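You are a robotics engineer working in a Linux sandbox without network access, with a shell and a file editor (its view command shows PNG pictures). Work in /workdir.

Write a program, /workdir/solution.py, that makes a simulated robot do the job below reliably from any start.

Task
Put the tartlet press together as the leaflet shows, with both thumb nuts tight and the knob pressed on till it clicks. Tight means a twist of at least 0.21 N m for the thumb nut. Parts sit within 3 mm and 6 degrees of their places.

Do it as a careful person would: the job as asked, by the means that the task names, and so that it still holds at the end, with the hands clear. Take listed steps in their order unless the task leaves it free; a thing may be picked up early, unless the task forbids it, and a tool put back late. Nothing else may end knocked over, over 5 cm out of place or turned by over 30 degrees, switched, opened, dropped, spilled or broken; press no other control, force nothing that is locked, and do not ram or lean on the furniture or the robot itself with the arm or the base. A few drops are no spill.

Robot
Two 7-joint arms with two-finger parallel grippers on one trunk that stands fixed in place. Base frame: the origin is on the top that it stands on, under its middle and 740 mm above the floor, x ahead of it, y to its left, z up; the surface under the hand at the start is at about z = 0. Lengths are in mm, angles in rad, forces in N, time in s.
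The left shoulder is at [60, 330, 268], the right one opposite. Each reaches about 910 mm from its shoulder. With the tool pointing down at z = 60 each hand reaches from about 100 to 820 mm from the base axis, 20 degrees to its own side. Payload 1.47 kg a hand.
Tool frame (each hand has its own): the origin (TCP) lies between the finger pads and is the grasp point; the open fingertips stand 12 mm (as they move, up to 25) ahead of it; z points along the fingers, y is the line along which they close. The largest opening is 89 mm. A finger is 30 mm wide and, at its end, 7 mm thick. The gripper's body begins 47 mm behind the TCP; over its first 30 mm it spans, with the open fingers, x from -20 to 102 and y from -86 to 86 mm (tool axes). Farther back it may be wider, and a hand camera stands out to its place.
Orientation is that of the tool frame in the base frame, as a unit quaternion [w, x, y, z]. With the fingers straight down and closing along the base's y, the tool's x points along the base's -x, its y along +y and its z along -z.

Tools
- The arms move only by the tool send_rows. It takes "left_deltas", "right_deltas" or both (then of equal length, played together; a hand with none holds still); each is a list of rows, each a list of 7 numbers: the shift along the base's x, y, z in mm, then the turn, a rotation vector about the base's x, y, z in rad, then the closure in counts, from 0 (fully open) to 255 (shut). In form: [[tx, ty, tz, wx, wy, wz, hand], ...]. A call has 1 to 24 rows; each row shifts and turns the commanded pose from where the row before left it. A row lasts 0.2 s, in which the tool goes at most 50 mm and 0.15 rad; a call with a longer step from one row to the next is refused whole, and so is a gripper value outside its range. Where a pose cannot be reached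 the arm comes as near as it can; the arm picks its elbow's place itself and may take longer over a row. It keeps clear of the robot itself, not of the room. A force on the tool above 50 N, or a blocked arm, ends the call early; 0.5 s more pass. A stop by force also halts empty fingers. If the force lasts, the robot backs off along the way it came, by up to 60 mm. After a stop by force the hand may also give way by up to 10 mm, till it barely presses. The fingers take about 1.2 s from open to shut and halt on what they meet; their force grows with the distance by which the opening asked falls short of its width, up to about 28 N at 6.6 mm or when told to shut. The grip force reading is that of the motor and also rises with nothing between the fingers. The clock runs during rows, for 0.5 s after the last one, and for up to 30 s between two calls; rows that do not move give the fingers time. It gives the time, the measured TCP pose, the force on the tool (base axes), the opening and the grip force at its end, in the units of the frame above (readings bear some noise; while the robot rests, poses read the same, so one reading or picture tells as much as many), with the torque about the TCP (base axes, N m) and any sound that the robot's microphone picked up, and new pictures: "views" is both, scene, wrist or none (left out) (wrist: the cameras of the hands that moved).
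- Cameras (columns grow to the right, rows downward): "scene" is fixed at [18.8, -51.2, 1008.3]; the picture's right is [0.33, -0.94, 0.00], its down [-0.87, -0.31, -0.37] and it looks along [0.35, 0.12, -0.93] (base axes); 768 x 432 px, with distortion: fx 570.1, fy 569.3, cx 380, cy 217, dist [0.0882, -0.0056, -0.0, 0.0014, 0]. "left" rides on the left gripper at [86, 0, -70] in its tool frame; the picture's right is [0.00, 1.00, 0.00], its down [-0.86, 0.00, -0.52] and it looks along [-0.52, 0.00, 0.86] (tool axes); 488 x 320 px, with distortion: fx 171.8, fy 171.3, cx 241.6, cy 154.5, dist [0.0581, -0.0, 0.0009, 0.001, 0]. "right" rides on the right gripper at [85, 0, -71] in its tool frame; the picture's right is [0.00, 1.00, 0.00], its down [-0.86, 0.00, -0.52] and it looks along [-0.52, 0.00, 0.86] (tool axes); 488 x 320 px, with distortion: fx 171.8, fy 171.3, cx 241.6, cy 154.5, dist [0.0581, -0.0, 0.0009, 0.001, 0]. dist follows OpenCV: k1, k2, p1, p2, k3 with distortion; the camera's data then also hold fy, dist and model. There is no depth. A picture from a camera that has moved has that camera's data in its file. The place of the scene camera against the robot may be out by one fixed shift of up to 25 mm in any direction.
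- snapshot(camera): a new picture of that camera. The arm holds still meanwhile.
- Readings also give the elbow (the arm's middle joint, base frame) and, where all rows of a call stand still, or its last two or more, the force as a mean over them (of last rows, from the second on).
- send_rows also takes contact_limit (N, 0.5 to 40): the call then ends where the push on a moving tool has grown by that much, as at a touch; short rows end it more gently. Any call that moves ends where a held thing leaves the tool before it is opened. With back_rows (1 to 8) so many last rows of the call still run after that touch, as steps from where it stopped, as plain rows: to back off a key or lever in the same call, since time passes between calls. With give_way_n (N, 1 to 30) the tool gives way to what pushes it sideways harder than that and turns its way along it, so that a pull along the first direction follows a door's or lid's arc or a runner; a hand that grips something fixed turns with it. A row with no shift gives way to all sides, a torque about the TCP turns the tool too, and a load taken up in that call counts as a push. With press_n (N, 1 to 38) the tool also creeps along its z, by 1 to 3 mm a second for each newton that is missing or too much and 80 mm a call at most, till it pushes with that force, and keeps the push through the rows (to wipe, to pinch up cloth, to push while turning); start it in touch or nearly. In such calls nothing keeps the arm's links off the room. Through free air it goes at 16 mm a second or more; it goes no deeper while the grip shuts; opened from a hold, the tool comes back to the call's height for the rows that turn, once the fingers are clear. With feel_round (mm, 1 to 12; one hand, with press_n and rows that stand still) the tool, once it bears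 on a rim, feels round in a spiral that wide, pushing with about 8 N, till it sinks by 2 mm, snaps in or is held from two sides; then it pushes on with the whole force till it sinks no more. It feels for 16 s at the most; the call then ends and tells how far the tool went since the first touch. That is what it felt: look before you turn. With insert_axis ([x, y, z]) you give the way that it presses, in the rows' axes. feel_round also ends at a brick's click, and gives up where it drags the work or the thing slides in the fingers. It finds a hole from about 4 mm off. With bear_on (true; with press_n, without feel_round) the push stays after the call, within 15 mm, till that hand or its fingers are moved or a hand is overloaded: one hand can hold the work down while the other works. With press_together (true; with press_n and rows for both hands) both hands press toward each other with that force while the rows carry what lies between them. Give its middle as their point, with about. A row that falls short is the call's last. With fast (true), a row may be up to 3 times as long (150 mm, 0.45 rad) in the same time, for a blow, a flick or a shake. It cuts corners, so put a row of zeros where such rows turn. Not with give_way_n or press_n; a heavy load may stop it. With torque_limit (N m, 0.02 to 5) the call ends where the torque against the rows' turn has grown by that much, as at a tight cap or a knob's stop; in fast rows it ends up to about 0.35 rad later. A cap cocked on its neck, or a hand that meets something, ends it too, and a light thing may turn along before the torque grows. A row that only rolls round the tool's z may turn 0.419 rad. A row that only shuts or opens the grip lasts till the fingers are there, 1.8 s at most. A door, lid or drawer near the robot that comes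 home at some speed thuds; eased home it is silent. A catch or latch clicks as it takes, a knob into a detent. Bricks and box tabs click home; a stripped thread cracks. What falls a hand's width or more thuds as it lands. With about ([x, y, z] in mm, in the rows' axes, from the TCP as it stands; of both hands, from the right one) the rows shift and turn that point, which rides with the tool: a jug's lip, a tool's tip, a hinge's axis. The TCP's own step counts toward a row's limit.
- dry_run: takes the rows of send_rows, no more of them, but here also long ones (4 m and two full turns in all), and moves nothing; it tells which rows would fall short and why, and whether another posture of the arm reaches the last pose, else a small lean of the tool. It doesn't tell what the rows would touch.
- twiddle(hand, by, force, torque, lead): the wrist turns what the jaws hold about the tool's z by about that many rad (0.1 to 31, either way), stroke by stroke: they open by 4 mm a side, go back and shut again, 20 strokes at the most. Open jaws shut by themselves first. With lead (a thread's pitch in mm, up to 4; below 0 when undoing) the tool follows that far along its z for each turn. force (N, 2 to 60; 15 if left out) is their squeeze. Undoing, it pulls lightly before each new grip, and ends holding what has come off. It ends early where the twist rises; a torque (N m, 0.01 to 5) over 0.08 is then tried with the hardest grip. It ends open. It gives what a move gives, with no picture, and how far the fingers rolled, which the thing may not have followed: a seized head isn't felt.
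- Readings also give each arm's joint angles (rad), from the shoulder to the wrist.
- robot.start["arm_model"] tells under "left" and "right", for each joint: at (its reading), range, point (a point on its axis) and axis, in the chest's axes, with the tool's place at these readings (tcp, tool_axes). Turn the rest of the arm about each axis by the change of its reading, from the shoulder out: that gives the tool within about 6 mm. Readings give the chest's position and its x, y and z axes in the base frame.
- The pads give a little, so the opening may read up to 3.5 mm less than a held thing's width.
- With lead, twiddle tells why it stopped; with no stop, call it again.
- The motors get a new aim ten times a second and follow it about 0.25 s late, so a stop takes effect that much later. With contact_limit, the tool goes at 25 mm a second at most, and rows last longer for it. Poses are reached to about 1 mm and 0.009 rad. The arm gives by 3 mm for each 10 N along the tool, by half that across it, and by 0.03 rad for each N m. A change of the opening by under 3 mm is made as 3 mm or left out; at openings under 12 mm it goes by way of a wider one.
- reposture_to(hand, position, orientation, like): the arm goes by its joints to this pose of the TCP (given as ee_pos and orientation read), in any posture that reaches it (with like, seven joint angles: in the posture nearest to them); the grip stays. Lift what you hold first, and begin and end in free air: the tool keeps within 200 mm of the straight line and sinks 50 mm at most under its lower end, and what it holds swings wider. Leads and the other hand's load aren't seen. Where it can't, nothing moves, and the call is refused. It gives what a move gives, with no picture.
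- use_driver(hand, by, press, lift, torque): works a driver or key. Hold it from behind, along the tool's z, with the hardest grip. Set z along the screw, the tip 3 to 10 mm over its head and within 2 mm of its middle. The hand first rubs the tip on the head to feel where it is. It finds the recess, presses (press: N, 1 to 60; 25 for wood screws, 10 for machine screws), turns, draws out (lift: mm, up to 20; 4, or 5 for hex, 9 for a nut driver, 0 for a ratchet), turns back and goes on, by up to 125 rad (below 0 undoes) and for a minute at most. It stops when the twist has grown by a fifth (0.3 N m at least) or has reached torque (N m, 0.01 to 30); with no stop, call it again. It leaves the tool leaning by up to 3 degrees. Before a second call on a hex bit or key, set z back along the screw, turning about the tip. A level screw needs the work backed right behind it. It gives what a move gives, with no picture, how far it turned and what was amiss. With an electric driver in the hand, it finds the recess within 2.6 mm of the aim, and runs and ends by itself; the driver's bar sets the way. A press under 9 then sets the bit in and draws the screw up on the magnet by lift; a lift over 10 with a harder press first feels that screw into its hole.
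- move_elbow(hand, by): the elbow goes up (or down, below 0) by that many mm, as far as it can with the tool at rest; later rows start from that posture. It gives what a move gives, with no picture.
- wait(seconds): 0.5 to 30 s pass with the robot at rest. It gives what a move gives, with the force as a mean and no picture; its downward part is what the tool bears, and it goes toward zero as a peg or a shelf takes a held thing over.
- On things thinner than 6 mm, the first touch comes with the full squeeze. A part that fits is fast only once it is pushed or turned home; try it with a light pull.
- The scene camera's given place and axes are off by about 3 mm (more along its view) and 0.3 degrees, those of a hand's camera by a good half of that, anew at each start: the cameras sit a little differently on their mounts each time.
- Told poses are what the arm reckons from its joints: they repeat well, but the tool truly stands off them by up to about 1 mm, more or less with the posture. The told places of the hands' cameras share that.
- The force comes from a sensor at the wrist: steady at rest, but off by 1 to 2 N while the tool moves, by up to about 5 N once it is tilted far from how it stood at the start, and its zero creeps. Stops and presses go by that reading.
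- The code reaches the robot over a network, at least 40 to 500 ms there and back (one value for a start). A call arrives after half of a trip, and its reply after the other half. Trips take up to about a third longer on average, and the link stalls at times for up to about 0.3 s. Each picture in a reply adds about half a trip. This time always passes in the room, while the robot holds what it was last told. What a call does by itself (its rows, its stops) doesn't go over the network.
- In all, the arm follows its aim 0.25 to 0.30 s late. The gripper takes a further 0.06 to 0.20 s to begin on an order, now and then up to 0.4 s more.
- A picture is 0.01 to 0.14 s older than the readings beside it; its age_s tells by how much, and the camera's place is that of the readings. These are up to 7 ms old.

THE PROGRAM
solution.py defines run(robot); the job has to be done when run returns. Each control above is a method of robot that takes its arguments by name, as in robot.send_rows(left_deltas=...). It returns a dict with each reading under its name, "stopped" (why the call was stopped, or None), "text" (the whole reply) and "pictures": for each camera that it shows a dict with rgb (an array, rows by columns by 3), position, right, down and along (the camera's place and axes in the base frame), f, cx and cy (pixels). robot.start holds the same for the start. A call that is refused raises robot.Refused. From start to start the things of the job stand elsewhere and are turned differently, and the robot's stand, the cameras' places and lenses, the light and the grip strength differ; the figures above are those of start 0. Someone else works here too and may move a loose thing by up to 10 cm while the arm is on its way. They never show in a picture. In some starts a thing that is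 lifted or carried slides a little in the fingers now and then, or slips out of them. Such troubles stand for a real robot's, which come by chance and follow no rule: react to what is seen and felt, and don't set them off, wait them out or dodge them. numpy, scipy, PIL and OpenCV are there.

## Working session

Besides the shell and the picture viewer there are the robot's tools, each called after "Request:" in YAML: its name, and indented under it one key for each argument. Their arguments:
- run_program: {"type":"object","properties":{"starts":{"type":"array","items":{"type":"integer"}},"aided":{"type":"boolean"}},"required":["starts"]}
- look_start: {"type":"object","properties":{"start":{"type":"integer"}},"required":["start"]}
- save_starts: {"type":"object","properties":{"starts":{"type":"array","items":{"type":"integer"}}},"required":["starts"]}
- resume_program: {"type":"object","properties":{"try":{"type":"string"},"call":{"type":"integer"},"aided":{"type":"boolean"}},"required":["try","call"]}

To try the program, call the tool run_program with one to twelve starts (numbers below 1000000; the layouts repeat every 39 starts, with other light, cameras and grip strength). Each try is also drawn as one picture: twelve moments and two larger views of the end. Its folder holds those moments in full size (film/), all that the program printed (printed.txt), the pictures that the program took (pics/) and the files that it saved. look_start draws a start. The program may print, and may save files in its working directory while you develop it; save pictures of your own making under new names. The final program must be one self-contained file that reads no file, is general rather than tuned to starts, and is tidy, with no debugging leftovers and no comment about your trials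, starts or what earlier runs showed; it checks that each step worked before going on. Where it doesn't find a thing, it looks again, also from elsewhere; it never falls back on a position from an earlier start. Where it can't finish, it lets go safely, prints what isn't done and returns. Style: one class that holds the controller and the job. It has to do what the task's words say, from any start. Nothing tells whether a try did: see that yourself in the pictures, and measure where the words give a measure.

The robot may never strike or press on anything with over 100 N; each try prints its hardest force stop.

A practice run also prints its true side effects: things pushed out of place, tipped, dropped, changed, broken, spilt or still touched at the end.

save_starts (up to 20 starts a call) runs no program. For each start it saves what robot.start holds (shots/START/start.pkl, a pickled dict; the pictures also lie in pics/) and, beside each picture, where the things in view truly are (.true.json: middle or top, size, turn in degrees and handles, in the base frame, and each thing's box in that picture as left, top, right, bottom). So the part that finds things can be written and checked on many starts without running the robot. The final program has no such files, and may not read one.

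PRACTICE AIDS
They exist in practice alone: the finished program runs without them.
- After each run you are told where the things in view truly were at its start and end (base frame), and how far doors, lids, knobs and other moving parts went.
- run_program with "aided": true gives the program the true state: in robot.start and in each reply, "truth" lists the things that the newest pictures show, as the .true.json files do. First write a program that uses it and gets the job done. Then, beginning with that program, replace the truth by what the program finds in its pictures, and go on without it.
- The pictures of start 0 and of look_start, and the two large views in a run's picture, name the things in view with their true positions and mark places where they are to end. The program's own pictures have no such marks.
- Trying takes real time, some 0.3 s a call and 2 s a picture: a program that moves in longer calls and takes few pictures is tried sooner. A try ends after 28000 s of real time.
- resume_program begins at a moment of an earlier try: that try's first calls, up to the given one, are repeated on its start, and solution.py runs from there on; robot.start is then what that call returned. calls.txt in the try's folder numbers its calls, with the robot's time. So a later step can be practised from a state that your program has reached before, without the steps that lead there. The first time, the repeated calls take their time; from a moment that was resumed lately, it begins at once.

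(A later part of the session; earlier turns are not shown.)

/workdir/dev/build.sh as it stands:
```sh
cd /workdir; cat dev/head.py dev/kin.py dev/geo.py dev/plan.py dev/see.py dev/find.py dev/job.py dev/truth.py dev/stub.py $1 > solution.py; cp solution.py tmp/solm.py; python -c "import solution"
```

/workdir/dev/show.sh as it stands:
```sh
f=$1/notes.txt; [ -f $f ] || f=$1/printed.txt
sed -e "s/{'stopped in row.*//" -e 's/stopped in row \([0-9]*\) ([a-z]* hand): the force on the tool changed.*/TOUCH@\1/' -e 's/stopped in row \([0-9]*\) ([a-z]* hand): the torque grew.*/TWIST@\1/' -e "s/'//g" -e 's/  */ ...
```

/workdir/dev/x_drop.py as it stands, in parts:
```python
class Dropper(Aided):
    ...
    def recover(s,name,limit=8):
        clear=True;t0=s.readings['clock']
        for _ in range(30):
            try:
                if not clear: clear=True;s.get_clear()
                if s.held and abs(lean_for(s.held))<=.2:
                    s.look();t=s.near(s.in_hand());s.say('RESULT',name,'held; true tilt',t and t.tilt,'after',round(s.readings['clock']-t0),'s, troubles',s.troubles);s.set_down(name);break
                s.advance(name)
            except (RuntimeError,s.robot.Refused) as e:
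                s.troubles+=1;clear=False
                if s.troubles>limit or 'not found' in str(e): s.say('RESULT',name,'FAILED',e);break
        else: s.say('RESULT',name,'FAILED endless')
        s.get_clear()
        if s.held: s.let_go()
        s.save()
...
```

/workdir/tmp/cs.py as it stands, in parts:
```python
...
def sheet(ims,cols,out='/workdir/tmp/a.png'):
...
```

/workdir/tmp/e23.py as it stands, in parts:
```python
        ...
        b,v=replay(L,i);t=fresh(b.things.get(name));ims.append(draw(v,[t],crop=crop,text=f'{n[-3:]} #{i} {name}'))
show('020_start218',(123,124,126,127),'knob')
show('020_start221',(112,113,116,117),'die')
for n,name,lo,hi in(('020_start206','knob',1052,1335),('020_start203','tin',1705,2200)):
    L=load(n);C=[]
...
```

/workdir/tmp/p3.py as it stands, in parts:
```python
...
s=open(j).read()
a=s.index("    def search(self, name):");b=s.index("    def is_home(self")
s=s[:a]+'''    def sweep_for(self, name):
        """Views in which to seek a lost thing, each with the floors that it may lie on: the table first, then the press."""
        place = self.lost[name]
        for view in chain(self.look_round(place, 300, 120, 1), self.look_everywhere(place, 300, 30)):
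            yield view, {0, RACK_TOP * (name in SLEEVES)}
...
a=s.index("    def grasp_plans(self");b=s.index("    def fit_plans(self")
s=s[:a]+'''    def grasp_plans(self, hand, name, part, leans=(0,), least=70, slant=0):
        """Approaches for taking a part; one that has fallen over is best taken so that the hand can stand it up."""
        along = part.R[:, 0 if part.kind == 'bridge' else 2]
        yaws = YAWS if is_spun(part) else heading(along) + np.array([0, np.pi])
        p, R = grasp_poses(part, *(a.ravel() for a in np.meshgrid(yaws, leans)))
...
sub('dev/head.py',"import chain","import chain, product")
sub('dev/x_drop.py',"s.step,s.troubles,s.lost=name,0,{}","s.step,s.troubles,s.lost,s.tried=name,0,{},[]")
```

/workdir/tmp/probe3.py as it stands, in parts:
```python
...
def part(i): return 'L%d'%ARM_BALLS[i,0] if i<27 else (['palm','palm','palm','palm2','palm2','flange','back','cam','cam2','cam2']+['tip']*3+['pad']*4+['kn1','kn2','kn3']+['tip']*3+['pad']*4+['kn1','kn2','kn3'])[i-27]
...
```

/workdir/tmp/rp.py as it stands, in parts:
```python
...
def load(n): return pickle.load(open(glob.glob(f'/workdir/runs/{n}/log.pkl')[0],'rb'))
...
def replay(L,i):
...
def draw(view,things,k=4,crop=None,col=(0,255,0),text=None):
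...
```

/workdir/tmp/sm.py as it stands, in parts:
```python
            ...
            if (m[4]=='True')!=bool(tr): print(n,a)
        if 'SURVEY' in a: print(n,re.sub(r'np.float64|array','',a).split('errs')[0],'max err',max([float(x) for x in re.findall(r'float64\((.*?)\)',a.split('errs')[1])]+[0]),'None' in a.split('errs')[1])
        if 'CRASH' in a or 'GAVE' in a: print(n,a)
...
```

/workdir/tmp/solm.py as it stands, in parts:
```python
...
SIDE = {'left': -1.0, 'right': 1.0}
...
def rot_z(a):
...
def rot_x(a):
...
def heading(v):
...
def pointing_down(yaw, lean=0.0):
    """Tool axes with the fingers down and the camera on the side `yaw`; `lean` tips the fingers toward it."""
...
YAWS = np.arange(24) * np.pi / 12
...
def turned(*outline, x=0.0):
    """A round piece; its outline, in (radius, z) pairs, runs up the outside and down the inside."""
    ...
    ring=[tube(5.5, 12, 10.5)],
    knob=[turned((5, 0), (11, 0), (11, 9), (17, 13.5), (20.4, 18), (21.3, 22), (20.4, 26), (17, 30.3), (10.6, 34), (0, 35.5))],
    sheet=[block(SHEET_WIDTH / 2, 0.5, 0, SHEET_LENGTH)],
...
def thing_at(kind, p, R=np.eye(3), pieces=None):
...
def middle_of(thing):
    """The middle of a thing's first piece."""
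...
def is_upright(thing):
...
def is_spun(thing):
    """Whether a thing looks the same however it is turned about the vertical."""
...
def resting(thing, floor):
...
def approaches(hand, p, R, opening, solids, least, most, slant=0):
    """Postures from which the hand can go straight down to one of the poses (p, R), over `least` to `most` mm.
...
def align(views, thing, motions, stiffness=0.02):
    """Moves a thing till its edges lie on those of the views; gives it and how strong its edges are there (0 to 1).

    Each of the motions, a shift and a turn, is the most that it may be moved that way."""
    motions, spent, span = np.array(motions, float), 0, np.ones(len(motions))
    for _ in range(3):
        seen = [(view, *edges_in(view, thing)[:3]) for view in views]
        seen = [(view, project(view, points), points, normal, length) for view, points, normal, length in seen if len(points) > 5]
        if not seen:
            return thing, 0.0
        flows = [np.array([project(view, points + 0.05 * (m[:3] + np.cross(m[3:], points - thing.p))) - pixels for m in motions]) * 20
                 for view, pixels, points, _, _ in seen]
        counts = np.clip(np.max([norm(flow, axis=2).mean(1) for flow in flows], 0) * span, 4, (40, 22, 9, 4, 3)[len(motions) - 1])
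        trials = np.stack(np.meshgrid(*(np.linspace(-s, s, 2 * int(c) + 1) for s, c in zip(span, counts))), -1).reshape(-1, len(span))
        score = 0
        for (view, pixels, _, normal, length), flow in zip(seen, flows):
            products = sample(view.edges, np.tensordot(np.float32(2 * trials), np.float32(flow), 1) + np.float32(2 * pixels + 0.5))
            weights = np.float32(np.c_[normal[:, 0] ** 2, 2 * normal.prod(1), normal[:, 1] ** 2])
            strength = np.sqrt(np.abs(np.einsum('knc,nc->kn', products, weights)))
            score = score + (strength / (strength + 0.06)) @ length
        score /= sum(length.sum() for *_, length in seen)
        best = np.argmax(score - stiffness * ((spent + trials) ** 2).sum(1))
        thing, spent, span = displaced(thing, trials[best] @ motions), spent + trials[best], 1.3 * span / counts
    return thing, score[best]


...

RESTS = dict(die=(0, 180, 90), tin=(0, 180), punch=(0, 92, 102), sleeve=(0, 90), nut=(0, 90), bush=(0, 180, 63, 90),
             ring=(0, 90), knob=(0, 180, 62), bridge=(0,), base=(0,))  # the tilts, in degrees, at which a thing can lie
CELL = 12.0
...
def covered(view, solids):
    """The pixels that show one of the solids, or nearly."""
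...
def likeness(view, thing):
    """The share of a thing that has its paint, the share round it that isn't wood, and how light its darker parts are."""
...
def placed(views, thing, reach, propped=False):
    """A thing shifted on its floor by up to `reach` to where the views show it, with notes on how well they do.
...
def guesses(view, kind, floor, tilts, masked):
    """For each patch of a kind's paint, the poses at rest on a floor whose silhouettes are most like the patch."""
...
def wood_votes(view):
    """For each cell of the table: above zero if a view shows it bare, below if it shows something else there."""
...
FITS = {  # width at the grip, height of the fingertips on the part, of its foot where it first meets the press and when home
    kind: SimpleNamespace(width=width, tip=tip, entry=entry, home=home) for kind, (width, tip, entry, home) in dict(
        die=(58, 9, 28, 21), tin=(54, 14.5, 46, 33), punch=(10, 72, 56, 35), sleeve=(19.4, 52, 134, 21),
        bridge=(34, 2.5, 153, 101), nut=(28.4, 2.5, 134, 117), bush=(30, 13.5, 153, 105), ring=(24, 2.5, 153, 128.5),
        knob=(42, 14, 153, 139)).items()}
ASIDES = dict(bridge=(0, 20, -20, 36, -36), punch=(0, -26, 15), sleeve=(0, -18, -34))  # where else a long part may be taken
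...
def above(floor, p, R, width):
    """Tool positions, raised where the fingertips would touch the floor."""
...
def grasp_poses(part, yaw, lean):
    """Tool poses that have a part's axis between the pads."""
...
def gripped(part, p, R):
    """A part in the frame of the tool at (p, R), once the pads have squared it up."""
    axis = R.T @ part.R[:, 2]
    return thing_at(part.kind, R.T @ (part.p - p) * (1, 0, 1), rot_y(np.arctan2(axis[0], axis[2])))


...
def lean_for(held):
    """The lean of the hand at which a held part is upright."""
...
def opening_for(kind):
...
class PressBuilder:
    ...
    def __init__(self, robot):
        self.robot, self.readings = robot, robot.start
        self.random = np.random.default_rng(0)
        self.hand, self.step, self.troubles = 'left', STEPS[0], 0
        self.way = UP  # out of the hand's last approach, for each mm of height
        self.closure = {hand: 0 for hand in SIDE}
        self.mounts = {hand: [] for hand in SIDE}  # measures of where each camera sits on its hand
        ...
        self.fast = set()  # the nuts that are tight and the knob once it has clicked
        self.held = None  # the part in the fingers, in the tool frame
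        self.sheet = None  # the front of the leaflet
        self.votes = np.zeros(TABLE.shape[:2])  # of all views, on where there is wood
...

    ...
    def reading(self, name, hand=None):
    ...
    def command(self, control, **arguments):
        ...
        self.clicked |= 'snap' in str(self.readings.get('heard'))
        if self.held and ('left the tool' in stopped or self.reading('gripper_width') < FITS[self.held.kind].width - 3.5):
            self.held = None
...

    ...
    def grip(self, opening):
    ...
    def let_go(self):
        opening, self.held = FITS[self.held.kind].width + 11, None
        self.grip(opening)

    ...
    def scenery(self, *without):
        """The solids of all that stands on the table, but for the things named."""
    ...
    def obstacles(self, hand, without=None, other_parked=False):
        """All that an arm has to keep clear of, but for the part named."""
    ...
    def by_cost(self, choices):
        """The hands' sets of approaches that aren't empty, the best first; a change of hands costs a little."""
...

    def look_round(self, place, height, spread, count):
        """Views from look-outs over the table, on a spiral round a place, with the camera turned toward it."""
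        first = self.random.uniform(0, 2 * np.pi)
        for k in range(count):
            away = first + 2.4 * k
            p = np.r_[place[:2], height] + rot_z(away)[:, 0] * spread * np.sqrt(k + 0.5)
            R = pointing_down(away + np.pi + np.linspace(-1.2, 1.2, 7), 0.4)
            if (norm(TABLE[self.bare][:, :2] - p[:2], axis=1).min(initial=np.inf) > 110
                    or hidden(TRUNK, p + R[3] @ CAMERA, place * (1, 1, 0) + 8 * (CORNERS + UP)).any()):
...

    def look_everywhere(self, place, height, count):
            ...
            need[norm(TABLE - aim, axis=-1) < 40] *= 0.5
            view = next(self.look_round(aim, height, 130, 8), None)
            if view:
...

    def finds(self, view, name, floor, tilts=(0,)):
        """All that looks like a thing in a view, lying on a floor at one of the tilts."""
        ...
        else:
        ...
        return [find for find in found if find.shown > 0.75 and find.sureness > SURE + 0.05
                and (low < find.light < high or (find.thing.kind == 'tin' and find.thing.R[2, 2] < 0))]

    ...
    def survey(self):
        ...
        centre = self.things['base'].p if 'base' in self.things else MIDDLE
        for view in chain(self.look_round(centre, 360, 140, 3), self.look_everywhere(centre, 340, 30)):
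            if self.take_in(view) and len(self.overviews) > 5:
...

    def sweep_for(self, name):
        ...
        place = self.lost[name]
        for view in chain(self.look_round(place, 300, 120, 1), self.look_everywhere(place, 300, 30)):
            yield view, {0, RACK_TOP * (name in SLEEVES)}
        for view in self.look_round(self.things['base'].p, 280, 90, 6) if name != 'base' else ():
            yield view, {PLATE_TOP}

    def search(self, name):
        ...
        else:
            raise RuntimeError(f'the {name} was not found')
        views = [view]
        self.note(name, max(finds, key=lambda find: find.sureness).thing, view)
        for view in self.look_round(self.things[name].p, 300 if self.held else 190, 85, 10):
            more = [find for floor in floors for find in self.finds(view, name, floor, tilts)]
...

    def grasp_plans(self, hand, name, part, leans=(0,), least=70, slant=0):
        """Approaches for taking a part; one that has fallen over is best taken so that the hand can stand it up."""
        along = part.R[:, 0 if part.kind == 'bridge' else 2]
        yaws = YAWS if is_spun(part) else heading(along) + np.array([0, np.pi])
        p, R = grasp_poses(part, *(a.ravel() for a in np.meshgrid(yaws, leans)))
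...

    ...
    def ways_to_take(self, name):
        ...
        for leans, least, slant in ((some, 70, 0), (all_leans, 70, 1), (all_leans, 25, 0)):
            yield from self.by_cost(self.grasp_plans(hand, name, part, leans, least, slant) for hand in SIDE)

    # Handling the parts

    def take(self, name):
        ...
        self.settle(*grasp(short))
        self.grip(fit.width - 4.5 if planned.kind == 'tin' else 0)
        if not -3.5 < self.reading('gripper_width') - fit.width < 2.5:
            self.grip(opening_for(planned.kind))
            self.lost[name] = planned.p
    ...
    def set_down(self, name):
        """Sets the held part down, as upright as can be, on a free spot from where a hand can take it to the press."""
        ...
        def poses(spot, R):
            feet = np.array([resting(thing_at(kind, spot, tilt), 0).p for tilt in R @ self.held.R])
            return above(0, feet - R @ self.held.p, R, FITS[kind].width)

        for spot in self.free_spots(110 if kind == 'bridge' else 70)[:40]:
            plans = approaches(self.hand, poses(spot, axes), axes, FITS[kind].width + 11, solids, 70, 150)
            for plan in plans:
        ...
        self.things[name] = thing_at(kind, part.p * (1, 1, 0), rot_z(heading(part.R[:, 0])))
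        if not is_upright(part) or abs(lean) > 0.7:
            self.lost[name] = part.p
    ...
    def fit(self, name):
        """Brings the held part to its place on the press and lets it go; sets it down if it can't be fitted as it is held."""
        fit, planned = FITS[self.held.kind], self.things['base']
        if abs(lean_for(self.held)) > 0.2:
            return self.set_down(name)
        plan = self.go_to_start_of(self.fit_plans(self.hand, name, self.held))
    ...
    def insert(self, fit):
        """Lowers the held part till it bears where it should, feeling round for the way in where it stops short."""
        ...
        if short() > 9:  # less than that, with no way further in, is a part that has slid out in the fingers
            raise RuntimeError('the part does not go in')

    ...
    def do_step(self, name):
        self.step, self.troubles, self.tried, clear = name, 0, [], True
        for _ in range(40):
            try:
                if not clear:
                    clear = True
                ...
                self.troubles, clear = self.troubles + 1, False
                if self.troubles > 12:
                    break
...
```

View /workdir/runs/020_start215/film.png

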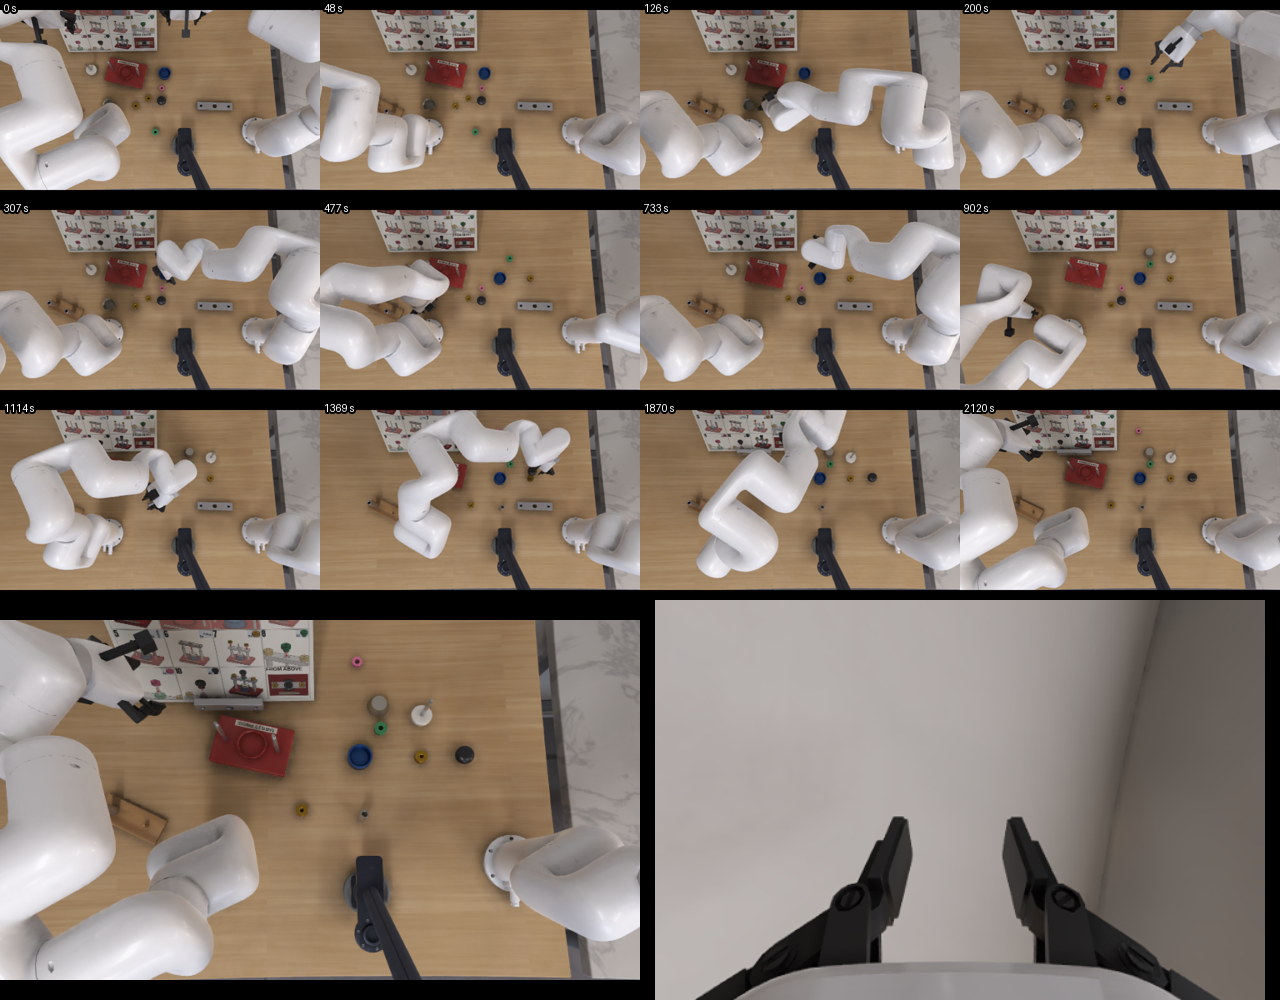

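```bash
cd /workdir && cat > tmp/e24.py <<'E'
from rp import *
for n,i,name in(('020_start200',112,'knob'),('020_start206',187,'nut 1'),('020_start215',280,'bridge'),('020_start221',118,'die')):
    L=load(n);b,v=replay(L,i)
    for k in range(0,25): b.votes+=wood_votes(replay(L,k)[1])
    b.bare=b.votes>0;part=b.things[name];print(n,name,middle_of(part).round(),round(np.degrees(np.arccos(part.R[2,2]))),'heading',round(heading(part.R[:,2]),2))
    for hand in SIDE:
        for least,slant in((70,0),(70,1),(25,0)):
            p,R=grasp_poses(part,*(a.ravel() for a in np.meshgrid(YAWS,np.linspace(-.7,1.1,13))))
            P=approaches(hand,p,R,opening_for(part.kind),b.obstacles(hand,name,other_parked=True),least,190,slant)
            if P:
                P.sort(key=lambda p:p.cost);print('  ',hand,least,slant,len(P),'best',[(round(heading(p.R[:,0]),1),round(np.arcsin(p.R[2,0]),1),round(p.cost,1)) for p in P[:3]],sorted({round(heading(p.R[:,0]),1) for p in P}))
E
python tmp/e24.py | sed 's/np.float64//g' | cut -c1-260
```

```text
020_start200 knob [-22. 244.  18.] 62 heading -0.38
   left 70 0 33 best [((-1.8), (-0.5), (2.4)), ((-1.8), (-0.5), (2.4)), ((-1.8), (-0.5), (2.5))] [(-1.8), (1.0), (1.3)]
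   left 70 1 18 best [((-1.8), (-0.4), (4.5)), ((-1.8), (-0.4), (4.7)), ((-1.8), (-0.4), (5.2))] [(-1.8)]
   left 25 0 59 best [((-1.8), (-0.5), (2.7)), ((-1.8), (-0.5), (2.7)), ((-1.8), (-0.5), (2.8))] [(-1.8), (1.0), (1.3)]
   right 70 0 11 best [((-1.8), (-0.5), (2.3)), ((-1.8), (-0.5), (2.6)), ((-1.8), (-0.4), (3.6))] [(-1.8)]
   right 70 1 13 best [((-1.8), (-0.4), (3.1)), ((-1.8), (-0.4), (3.5)), ((-1.8), (-0.2), (3.6))] [(-1.8)]
   right 25 0 26 best [((-1.8), (-0.5), (2.6)), ((-1.8), (-0.5), (2.9)), ((-1.8), (-0.4), (3.4))] [(-1.8), (1.3)]
020_start206 nut 1 [143. 425.  14.] 90 heading -0.53
   left 70 0 1133 best [((-2.4), (1.0), (-0.1)), ((-2.4), (0.8), (-0.0)), ((-2.1), (1.0), (0.0))] [(-2.9), (-2.6), (-2.4), (-2.1), (-1.8), (-1.6), (-1.3), (-1.0), (-0.5), (-0.3), (0.0), (0.3), (0.5), (0.8), (1.0), (1.3), (1.6), (1.8), (2.1), (2.6), (2.9), (3.1
   left 70 1 1246 best [((-2.4), (1.0), (-0.1)), ((-2.4), (0.8), (-0.0)), ((-2.1), (0.8), (-0.0))] [(-2.9), (-2.6), (-2.4), (-2.1), (-1.8), (-1.6), (-1.3), (-1.0), (-0.5), (-0.3), (0.0), (0.3), (0.5), (0.8), (1.0), (1.3), (1.6), (1.8), (2.1), (2.6), (2.9), (3.
   left 25 0 1569 best [((-2.4), (1.0), (-0.0)), ((-2.4), (0.8), (0.0)), ((-2.1), (1.0), (0.1))] [(-2.9), (-2.6), (-2.4), (-2.1), (-1.8), (-1.6), (-1.3), (-1.0), (-0.5), (-0.3), (0.0), (0.3), (0.5), (0.8), (1.0), (1.3), (1.6), (1.8), (2.1), (2.6), (2.9), (3.1)
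   right 70 0 27 best [((2.6), (1.0), (2.7)), ((2.6), (1.0), (2.8)), ((2.6), (1.0), (2.9))] [(-0.5), (2.6)]
   right 70 1 25 best [((2.6), (1.0), (1.7)), ((2.6), (1.0), (1.8)), ((2.6), (0.8), (1.9))] [(-0.5), (2.6)]
   right 25 0 27 best [((2.6), (1.0), (2.8)), ((2.6), (1.0), (2.9)), ((2.6), (0.8), (3.0))] [(-0.5), (2.6)]
020_start215 bridge [446. 313.   8.] 0 heading 0.0
020_start221 die [ 499. -218.   14.] 9 heading -2.61
```

```bash
cd /workdir && awk '{t=substr($1,2)+0} t>=1450' runs/020_start206/notes.txt | grep -v "plan .* rise 0 \|posture off\|REFUSED" | sed 's/np.float64//g;s/stopped in row//' | cut -c1-130 | head -40; awk '{t=substr($1,2)+0} t>=1450' runs/020_start206/notes.txt | grep -c REFUSED; grep -c REFUSED runs/019_*/notes.txt | tr '\n' ' ' | sed 's/runs.019_start//g;s/.notes.txt//g'; echo; grep -h REFUSED runs/019_*/notes.txt | cut -c1-170 | head -20
```

```text
[1453|233]     {} [219.9 189.8 221.2] F [-0.3 -0.5  0.6] w 88.3  {'heard': 'thud'}
[1453|233] DROPPED nut 1 [([214.0, 183.0, 7.0], 0), ([144.0, 426.0, 14.0], 90)]
[1453|233] >> search nut 1
[1468|238] NOTE #185 nut 1 [136. 431.  14.] -> [149. 423.  14.] err [-0.9, 0.2] tilt 90/90
[1468|238] >> take nut 1
[1517|244] NO WAY 38
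[1572|256] NO WAY 16
[1572|297] NO WAY 62
[1640|299] NO WAY 179
[1677|303] NO WAY 239
[1738|316] NO WAY 66
[1738|316] TROUBLE take no hand reaches the part
[1741|316] >> search nut 1
[1755|317] NOTE #186 nut 1 [149. 423.  14.] -> [136. 429.  14.] err [-1.5, -0.8] tilt 90/90
[1763|321] >> take nut 1
[1816|328] NO WAY 38
[1888|352] NO WAY 16
[1888|408] NO WAY 62
[1957|410] NO WAY 175
[1984|412] NO WAY 231
[2047|427] NO WAY 66
[2047|427] TROUBLE take no hand reaches the part
[2050|427] >> search nut 1
[2074|432] NOTE #191 nut 1 [138. 429.  14.] -> [151. 422.  14.] err [0.5, -0.7] tilt 90/90
[2074|432] >> take nut 1
[2120|436] NO WAY 38
[2205|456] NO WAY 16
[2230|459] NO WAY 62
[2266|461] NO WAY 173
[2299|464] NO WAY 233
[2385|487] NO WAY 66
[2385|487] TROUBLE take no hand reaches the part
[2388|487] >> search nut 1
[2402|489] NOTE #192 nut 1 [151. 422.  14.] -> [139. 429.  14.] err [1.1, -0.3] tilt 90/90
[2410|493] NOTE #194 nut 1 [139. 429.  14.] -> [150. 423.  14.] err [0.1, -0.1] tilt 90/90
[2410|493] >> take nut 1
[2455|497] NO WAY 70
[2509|510] NO WAY 28
[2551|519] NO WAY 62
[2593|525] NO WAY 188
151
128:8 152:2 167:4 169:4 170:0 173:2 174:0 176:5 177:0 180:4 190:0 193:2 
[134|39] REFUSED it found no way there; nothing moved left [-0.43, -0.52, 0.34, 1.78, 0.16, 2.15, -2.18] [-0.51, -1.59, -0.03, 2.47, 0.26, 2.61, -2.52]
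[136|39] REFUSED it found no way there; nothing moved left [-0.38, -1.05, 0.13, 2.13, 0.21, 2.37, -2.26] [-0.51, -1.59, -0.03, 2.47, 0.26, 2.61, -2.52]
[137|39] REFUSED it found no way there; nothing moved left [-0.36, -1.32, 0.04, 2.31, 0.25, 2.47, -2.3] [-0.51, -1.59, -0.03, 2.47, 0.26, 2.61, -2.52]
[193|45] REFUSED it found no way there; nothing moved left [0.77, -0.54, -0.64, 2.46, 1.98, -0.62, 1.16] [0.77, -0.37, -0.54, 2.43, 1.27, -0.02, 0.69]
[193|45] REFUSED it found no way there; nothing moved left [0.77, -0.54, -0.64, 2.46, 1.98, -0.62, 1.16] [0.72, -0.44, -0.56, 2.4, 1.47, -0.2, 0.81]
[240|49] REFUSED it found no way there; nothing moved left [1.31, -0.63, -0.54, 2.56, 1.79, -0.47, -1.17] [1.06, -0.46, -0.61, 2.48, 0.82, 0.33, -0.57]
[240|49] REFUSED it found no way there; nothing moved left [1.31, -0.63, -0.54, 2.56, 1.79, -0.47, -1.17] [1.2, -0.52, -0.55, 2.47, 1.31, -0.08, -0.86]
[834|120] REFUSED it found no way there; nothing moved right [2.68, 0.66, -0.11, 1.47, -0.48, 1.96, 2.62] [2.82, -0.3, 0.46, 1.14, -1.17, 1.26, 2.27]
[255|49] REFUSED it found no way there; nothing moved left [0.48, -0.61, -0.41, 2.42, 2.09, -0.65, -1.72] [0.44, -0.52, -0.2, 2.47, 1.41, 0.13, -1.7]
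[861|118] REFUSED it found no way there; nothing moved left [0.3, -0.62, -0.15, 1.69, -1.47, 2.16, 2.46] [-0.12, -0.53, 0.72, 1.83, -1.33, 1.87, 2.41]
[163|42] REFUSED it found no way there; nothing moved left [-1.44, -0.55, 0.78, 2.44, -2.09, -0.68, 1.8] [-1.29, -0.43, 0.84, 2.38, -1.49, -0.15, 1.62]
[165|42] REFUSED it found no way there; nothing moved left [-1.34, -0.51, 0.87, 2.39, -1.49, -0.27, 1.62] [-1.14, -0.41, 0.9, 2.33, -0.91, 0.21, 1.44]
[207|46] REFUSED it found no way there; nothing moved left [1.48, -0.55, -0.74, 2.68, 1.92, -0.29, -1.09] [1.53, -0.56, -0.89, 2.52, 1.08, 0.23, -0.49]
[780|122] REFUSED it found no way there; nothing moved right [2.73, 0.23, 0.3, 0.83, -0.6, -0.58, 2.78] [2.9, 0.08, 0.2, 0.63, -0.61, -1.45, 2.9]
[301|35] REFUSED it found no way there; nothing moved right [1.36, -0.55, -0.37, 2.53, 2.06, -0.47, 1.89] [1.26, -0.43, -0.42, 2.45, 1.11, 0.22, 1.1]
[301|35] REFUSED it found no way there; nothing moved right [1.36, -0.55, -0.37, 2.53, 2.06, -0.47, 1.89] [1.25, -0.5, -0.4, 2.47, 1.5, -0.07, 1.34]
[721|69] REFUSED it found no way there; nothing moved right [0.32, -0.49, -0.31, 2.72, 1.75, -0.14, -1.68] [0.33, -0.42, -0.17, 2.51, 0.93, 0.51, -1.92]
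[721|69] REFUSED it found no way there; nothing moved right [0.32, -0.49, -0.31, 2.72, 1.75, -0.14, -1.68] [0.33, -0.44, -0.21, 2.59, 1.17, 0.3, -1.8]
[250|36] REFUSED it found no way there; nothing moved left [0.78, -0.58, -0.32, 2.43, 2.11, -0.76, 0.02] [0.8, -0.35, -0.26, 2.37, 1.33, -0.13, 0.29]
[250|36] REFUSED it found no way there; nothing moved left [0.78, -0.58, -0.32, 2.43, 2.11, -0.76, 0.02] [0.77, -0.45, -0.28, 2.33, 1.55, -0.23, 0.11]
```

```bash
cd /workdir && cat > tmp/p4.py <<'E'
import sys;sys.path.insert(0,'tmp');from ed import *
sub(g,"knob=[turned((5, 0), (11, 0),","knob=[turned((4, 3), (4, 0), (11, 0),")
sub(f,"tin=(0, 180), punch=(0, 92, 102)","tin=(0, 180, 67), punch=(0, 94, 102)")
sub(f,"knob=(0, 180, 62)","knob=(0, 180, 65)")
sub(j,"(find.thing.kind == 'tin' and find.thing.R[2, 2] < 0))]","(kind == 'tin' and not is_upright(find.thing)))]")
# look-outs
sub(j,'''    def look_round(self, place, height, spread, count):
        """Views from look-outs over the table, on a spiral round a place, with the camera turned toward it."""
        first = self.random.uniform(0, 2 * np.pi)
        for k in range(count):
            away = first + 2.4 * k
            p = np.r_[place[:2], height] + rot_z(away)[:, 0] * spread * np.sqrt(k + 0.5)
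            R = pointing_down(away + np.pi + np.linspace(-1.2, 1.2, 7), 0.4)
''','''    def look_round(self, place, height, distances, lean=0.4):
        """Views from look-outs over the table, on all sides of a place, with the camera turned toward it."""
        first = self.random.uniform(0, 2 * np.pi)
        for k, distance in enumerate(distances):
            away = first + 2.4 * k
            p = np.r_[place[:2], height] + rot_z(away)[:, 0] * distance
            R = pointing_down(away + np.pi + np.linspace(-1.2, 1.2, 7), lean)
''')
sub(j,"self.look_round(aim, height, 130, 8)","self.look_round(aim, height, 130 * np.sqrt(np.arange(0.5, 8)))")
sub(j,"self.look_round(centre, 360, 140, 3)","self.look_round(centre, 360, (100, 170, 220))")
sub(j,"self.look_round(place, 300, 120, 1)","self.look_round(place, 300, [85])")
sub(j,"self.look_round(self.things['base'].p, 280, 90, 6)","self.look_round(self.things['base'].p, 280, range(60, 240, 30))")
sub(j,"self.look_round(self.things[name].p, 300 if self.held else 190, 85, 10)","self.look_round(self.things[name].p, 280 if self.held or name == 'base' else 170, range(200, 60, -12), 0.65)")
sub(j,'''        else:
            raise RuntimeError(f'the {name} was not found')''','''        else:
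            self.troubles += 6
            raise RuntimeError(f'the {name} was not found')''')
sub(j,"for _ in range(40):\n            try:\n                if not clear","for _ in range(70):\n            try:\n                if not clear")
sub(j,"if self.troubles > 12:","if self.troubles > 20:")
# askew grasps
sub(j,'''    """A part in the frame of the tool at (p, R), once the pads have squared it up."""
    axis = R.T @ part.R[:, 2]
''','''    """A part in the frame of the tool at (p, R), once the pads have squared it up, unless they take it askew."""
    axis = R.T @ part.R[:, 2]
    if abs(axis[1]) > 0.4:
        return thing_at(part.kind, R.T @ (part.p - p), R.T @ part.R)
''')
sub(j,"self.reading('gripper_width') < FITS[self.held.kind].width - 3.5):","self.reading('gripper_width') < self.width - 3):")
sub(j,"        self.held = None  # the part in the fingers, in the tool frame\n","        self.held, self.width = None, 0.0  # the part in the fingers, in the tool frame, and their opening on it\n        self.misses = 0  # how often it has not gone in\n")
sub(j,"opening, self.held = FITS[self.held.kind].width + 11, None\n        self.grip(opening)","self.held = None\n        self.grip(self.width + 11)")
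sub(j,"def grasp_plans(self, hand, name, part, leans=(0,), least=70, slant=0):","def grasp_plans(self, hand, name, part, leans=(0,), least=70, slant=0, askew=False):")
sub(j,"yaws = YAWS if is_spun(part) else","yaws = YAWS if is_spun(part) or askew else")
sub(j,'''            yield from self.by_cost(self.grasp_plans(hand, name, part, leans, least, slant) for hand in SIDE)
''','''            yield from self.by_cost(self.grasp_plans(hand, name, part, leans, least, slant) for hand in SIDE)
            if leans is some and not is_spun(part) and part.kind not in ASIDES:
                yield from self.by_cost(self.grasp_plans(hand, name, part, leans, least, askew=True) for hand in SIDE)
''')
sub(j,'''        self.grip(fit.width - 4.5 if planned.kind == 'tin' else 0)
        if not -3.5 < self.reading('gripper_width') - fit.width < 2.5:
''','''        self.grip(fit.width - 4.5 if name == 'tin' and is_upright(planned) else 0)
        self.width, self.misses = self.reading('gripper_width'), 0
        if not (fit.width - 3.5 < self.width < fit.width + 4 if is_upright(planned) else self.width > 6):
''')
sub(j,"if abs(lean_for(self.held)) > 0.2:\n            return self.set_down(name)","if self.held.R[2, 2] > -0.98 or self.misses > 1:\n            return self.set_down(name)")
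sub(j,"if not is_upright(part) or abs(lean) > 0.7:","if not is_upright(part) or abs(lean) > 0.7 or self.misses:")
sub(j,'''            raise RuntimeError('the part does not go in')''','''            self.misses += 1
            raise RuntimeError('the part does not go in')''')
sub(j,"return above(0, feet - R @ self.held.p, R, FITS[kind].width)","return above(0, feet - R @ self.held.p, R, self.width)")
sub(j,"axes, FITS[kind].width + 11, solids, 70, 150)","axes, self.width + 11, solids, 70, 150)")
sub('dev/x_drop.py',"abs(lean_for(s.held))<=.2","s.held.R[2,2]<=-.98")
E
python tmp/p4.py && sh dev/build.sh && cat > tmp/e25.py <<'E'
from rp import *
tl=lambda t:round(np.degrees(np.arccos(np.clip(t.R[2,2],-1,1))))
for n,name,idx in(('020_start203','tin',range(212,222)),('020_start218','knob',(122,123,124,125,126)),('016_start40','knob',(64,65,66,67,68)),('015_start9','knob',(93,94,95,96,97))):
    L=load(n)
    for i in idx:
        b,v=replay(L,i);F=b.finds(v,name,0,RESTS[name]);T=[t for t in b.truth if t.kind==name]
        best={}
        for x in F: best[tl(x.thing)]=max(best.get(tl(x.thing),(0,)),(round(x.evidence,1),round(x.sureness,2),T and round(norm(middle_of(x.thing)-T[0].centre))))
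        print(n,i,T and (T[0].tilt,round(norm(T[0].centre-v.eye)),round(np.degrees(np.arctan2(norm((T[0].centre-v.eye)[:2]),v.eye[2]-T[0].centre[2])))),best)
E
python tmp/e25.py | sed 's/np.float64//g'
```

```text
020_start203 212 (67, 499, 41) {180: ((1.8), (0.4), 13)}
020_start203 213 (67, 274, 11) {}
020_start203 214 (67, 293, 23) {}
020_start203 215 (67, 316, 32) {}
020_start203 216 (67, 322, 33) {}
020_start203 217 (67, 326, 35) {}
020_start203 218 (67, 346, 39) {}
020_start203 219 (67, 359, 42) {}
020_start203 220 (67, 236, 27) {}
020_start203 221 (67, 382, 8) {}
020_start218 122 (180, 403, 19) {0: ((4.2), (0.65), 3), 180: ((5.7), (0.65), 1), 65: ((4.2), (0.64), 1)}
020_start218 123 (180, 271, 1) {0: ((5.0), (0.66), 2), 180: ((4.4), (0.54), 2), 65: ((3.8), (0.58), 3)}
020_start218 124 (180, 282, 16) {0: ((4.9), (0.64), 3), 180: ((5.4), (0.58), 1), 65: ((4.6), (0.62), 1)}
020_start218 125 (180, 293, 16) {0: ((4.9), (0.66), 1), 180: ((5.2), (0.59), 2), 65: ((4.9), (0.65), 2)}
020_start218 126 (180, 161, 32) {0: ((4.0), (0.53), 2), 180: ((6.4), (0.58), 1), 65: ((5.6), (0.6), 2)}
016_start40 64 (180, 464, 34) {0: ((4.6), (0.66), 5), 180: ((5.4), (0.64), 1), 65: ((4.8), (0.68), 2)}
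016_start40 65 (180, 279, 12) {0: ((5.2), (0.67), 1), 180: ((5.9), (0.61), 0), 65: ((5.4), (0.66), 1)}
016_start40 66 (180, 295, 23) {0: ((5.4), (0.68), 4), 180: ((6.1), (0.62), 1), 65: ((5.6), (0.67), 1)}
016_start40 67 (180, 253, 27) {180: ((6.1), (0.6), 1), 65: ((5.9), (0.67), 1)}
016_start40 68 (180, 141, 55) {180: ((7.6), (0.61), 3), 65: ((6.2), (0.6), 4)}
015_start9 93 (0, 382, 5) {0: ((3.9), (0.62), 3), 180: ((2.9), (0.48), 4), 65: ((3.4), (0.58), 3)}
015_start9 94 (0, 290, 21) {0: ((5.4), (0.68), 2), 180: ((5.0), (0.57), 5), 65: ((5.1), (0.64), 5)}
015_start9 95 (0, 303, 27) {0: ((5.7), (0.69), 2), 180: ((3.7), (0.51), 6), 65: ((5.9), (0.68), 5)}
015_start9 96 (0, 242, 27) {180: ((3.2), (0.47), 4), 65: ((5.3), (0.61), 5)}
015_start9 97 (0, 136, 56) {0: ((6.4), (0.58), 1), 65: ((5.9), (0.54), 2)}
```

```bash
cd /workdir && cat > tmp/e26.py <<'E'
from rp import *
L=load('020_start203');ims=[]
for i in (213,214,215,216,217,218,219,221):
    b,v=replay(L,i);T=[t for t in b.truth if t.kind=='tin'][0];v.blockers=v.robot+b.scenery('tin')
    C=[]
    for yaw in YAWS:
        t=resting(thing_at('tin',(0,0,0),rot_z(yaw)@rot_x(np.radians(67))),0);t.p+=(T.centre-middle_of(t))*(1,1,0);C.append(placed([v],t,8))
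    x=max(C,key=lambda c:c.match/max(likeness(v,c.thing)[0],1e-3));lk=likeness(v,x.thing)
    G=list(guesses(v,'tin',0,(67,),covered(v,v.robot+b.scenery('tin'))))
    print(i,'strength',round(x.match/max(lk[0],1e-3),2),np.round(lk,2),'heading',round(heading(x.thing.R[:,2]),2),'shown',round(x.shown,2),'guesses near',sum(norm(middle_of(t)-T.centre)<20 for t in G))
    ims.append(draw(v,[x.thing],crop=140,text=str(i)))
    v.rgb=np.dstack([np.pad(np.uint8(v.hues[h])*255,((0,44),(0,0))) for h in('wood','grey','yellow')]);ims.append(draw(v,[x.thing],crop=140,col=(255,255,255)))
sheet(ims,4)
E
python tmp/e26.py
```

```text
213 strength 0.52 [ 0.67  0.01 -0.26] heading 2.73 shown 1.0 guesses near 4
214 strength 0.57 [ 0.46  0.   -0.54] heading 2.84 shown 1.0 guesses near 4
215 strength 0.54 [ 0.68  0.   -0.29] heading 2.75 shown 1.0 guesses near 4
216 strength 0.56 [ 0.55  0.   -0.29] heading 2.72 shown 1.0 guesses near 4
217 strength 0.71 [ 0.26  0.02 -0.52] heading 2.84 shown 0.35 guesses near 0
218 strength 0.62 [ 0.48  0.02 -0.83] heading 2.8 shown 1.0 guesses near 4
219 strength 0.47 [ 0.53  0.02 -0.43] heading 2.75 shown 0.84 guesses near 0
221 strength 0.56 [ 0.68  0.   -0.42] heading 2.82 shown 1.0 guesses near 4
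```

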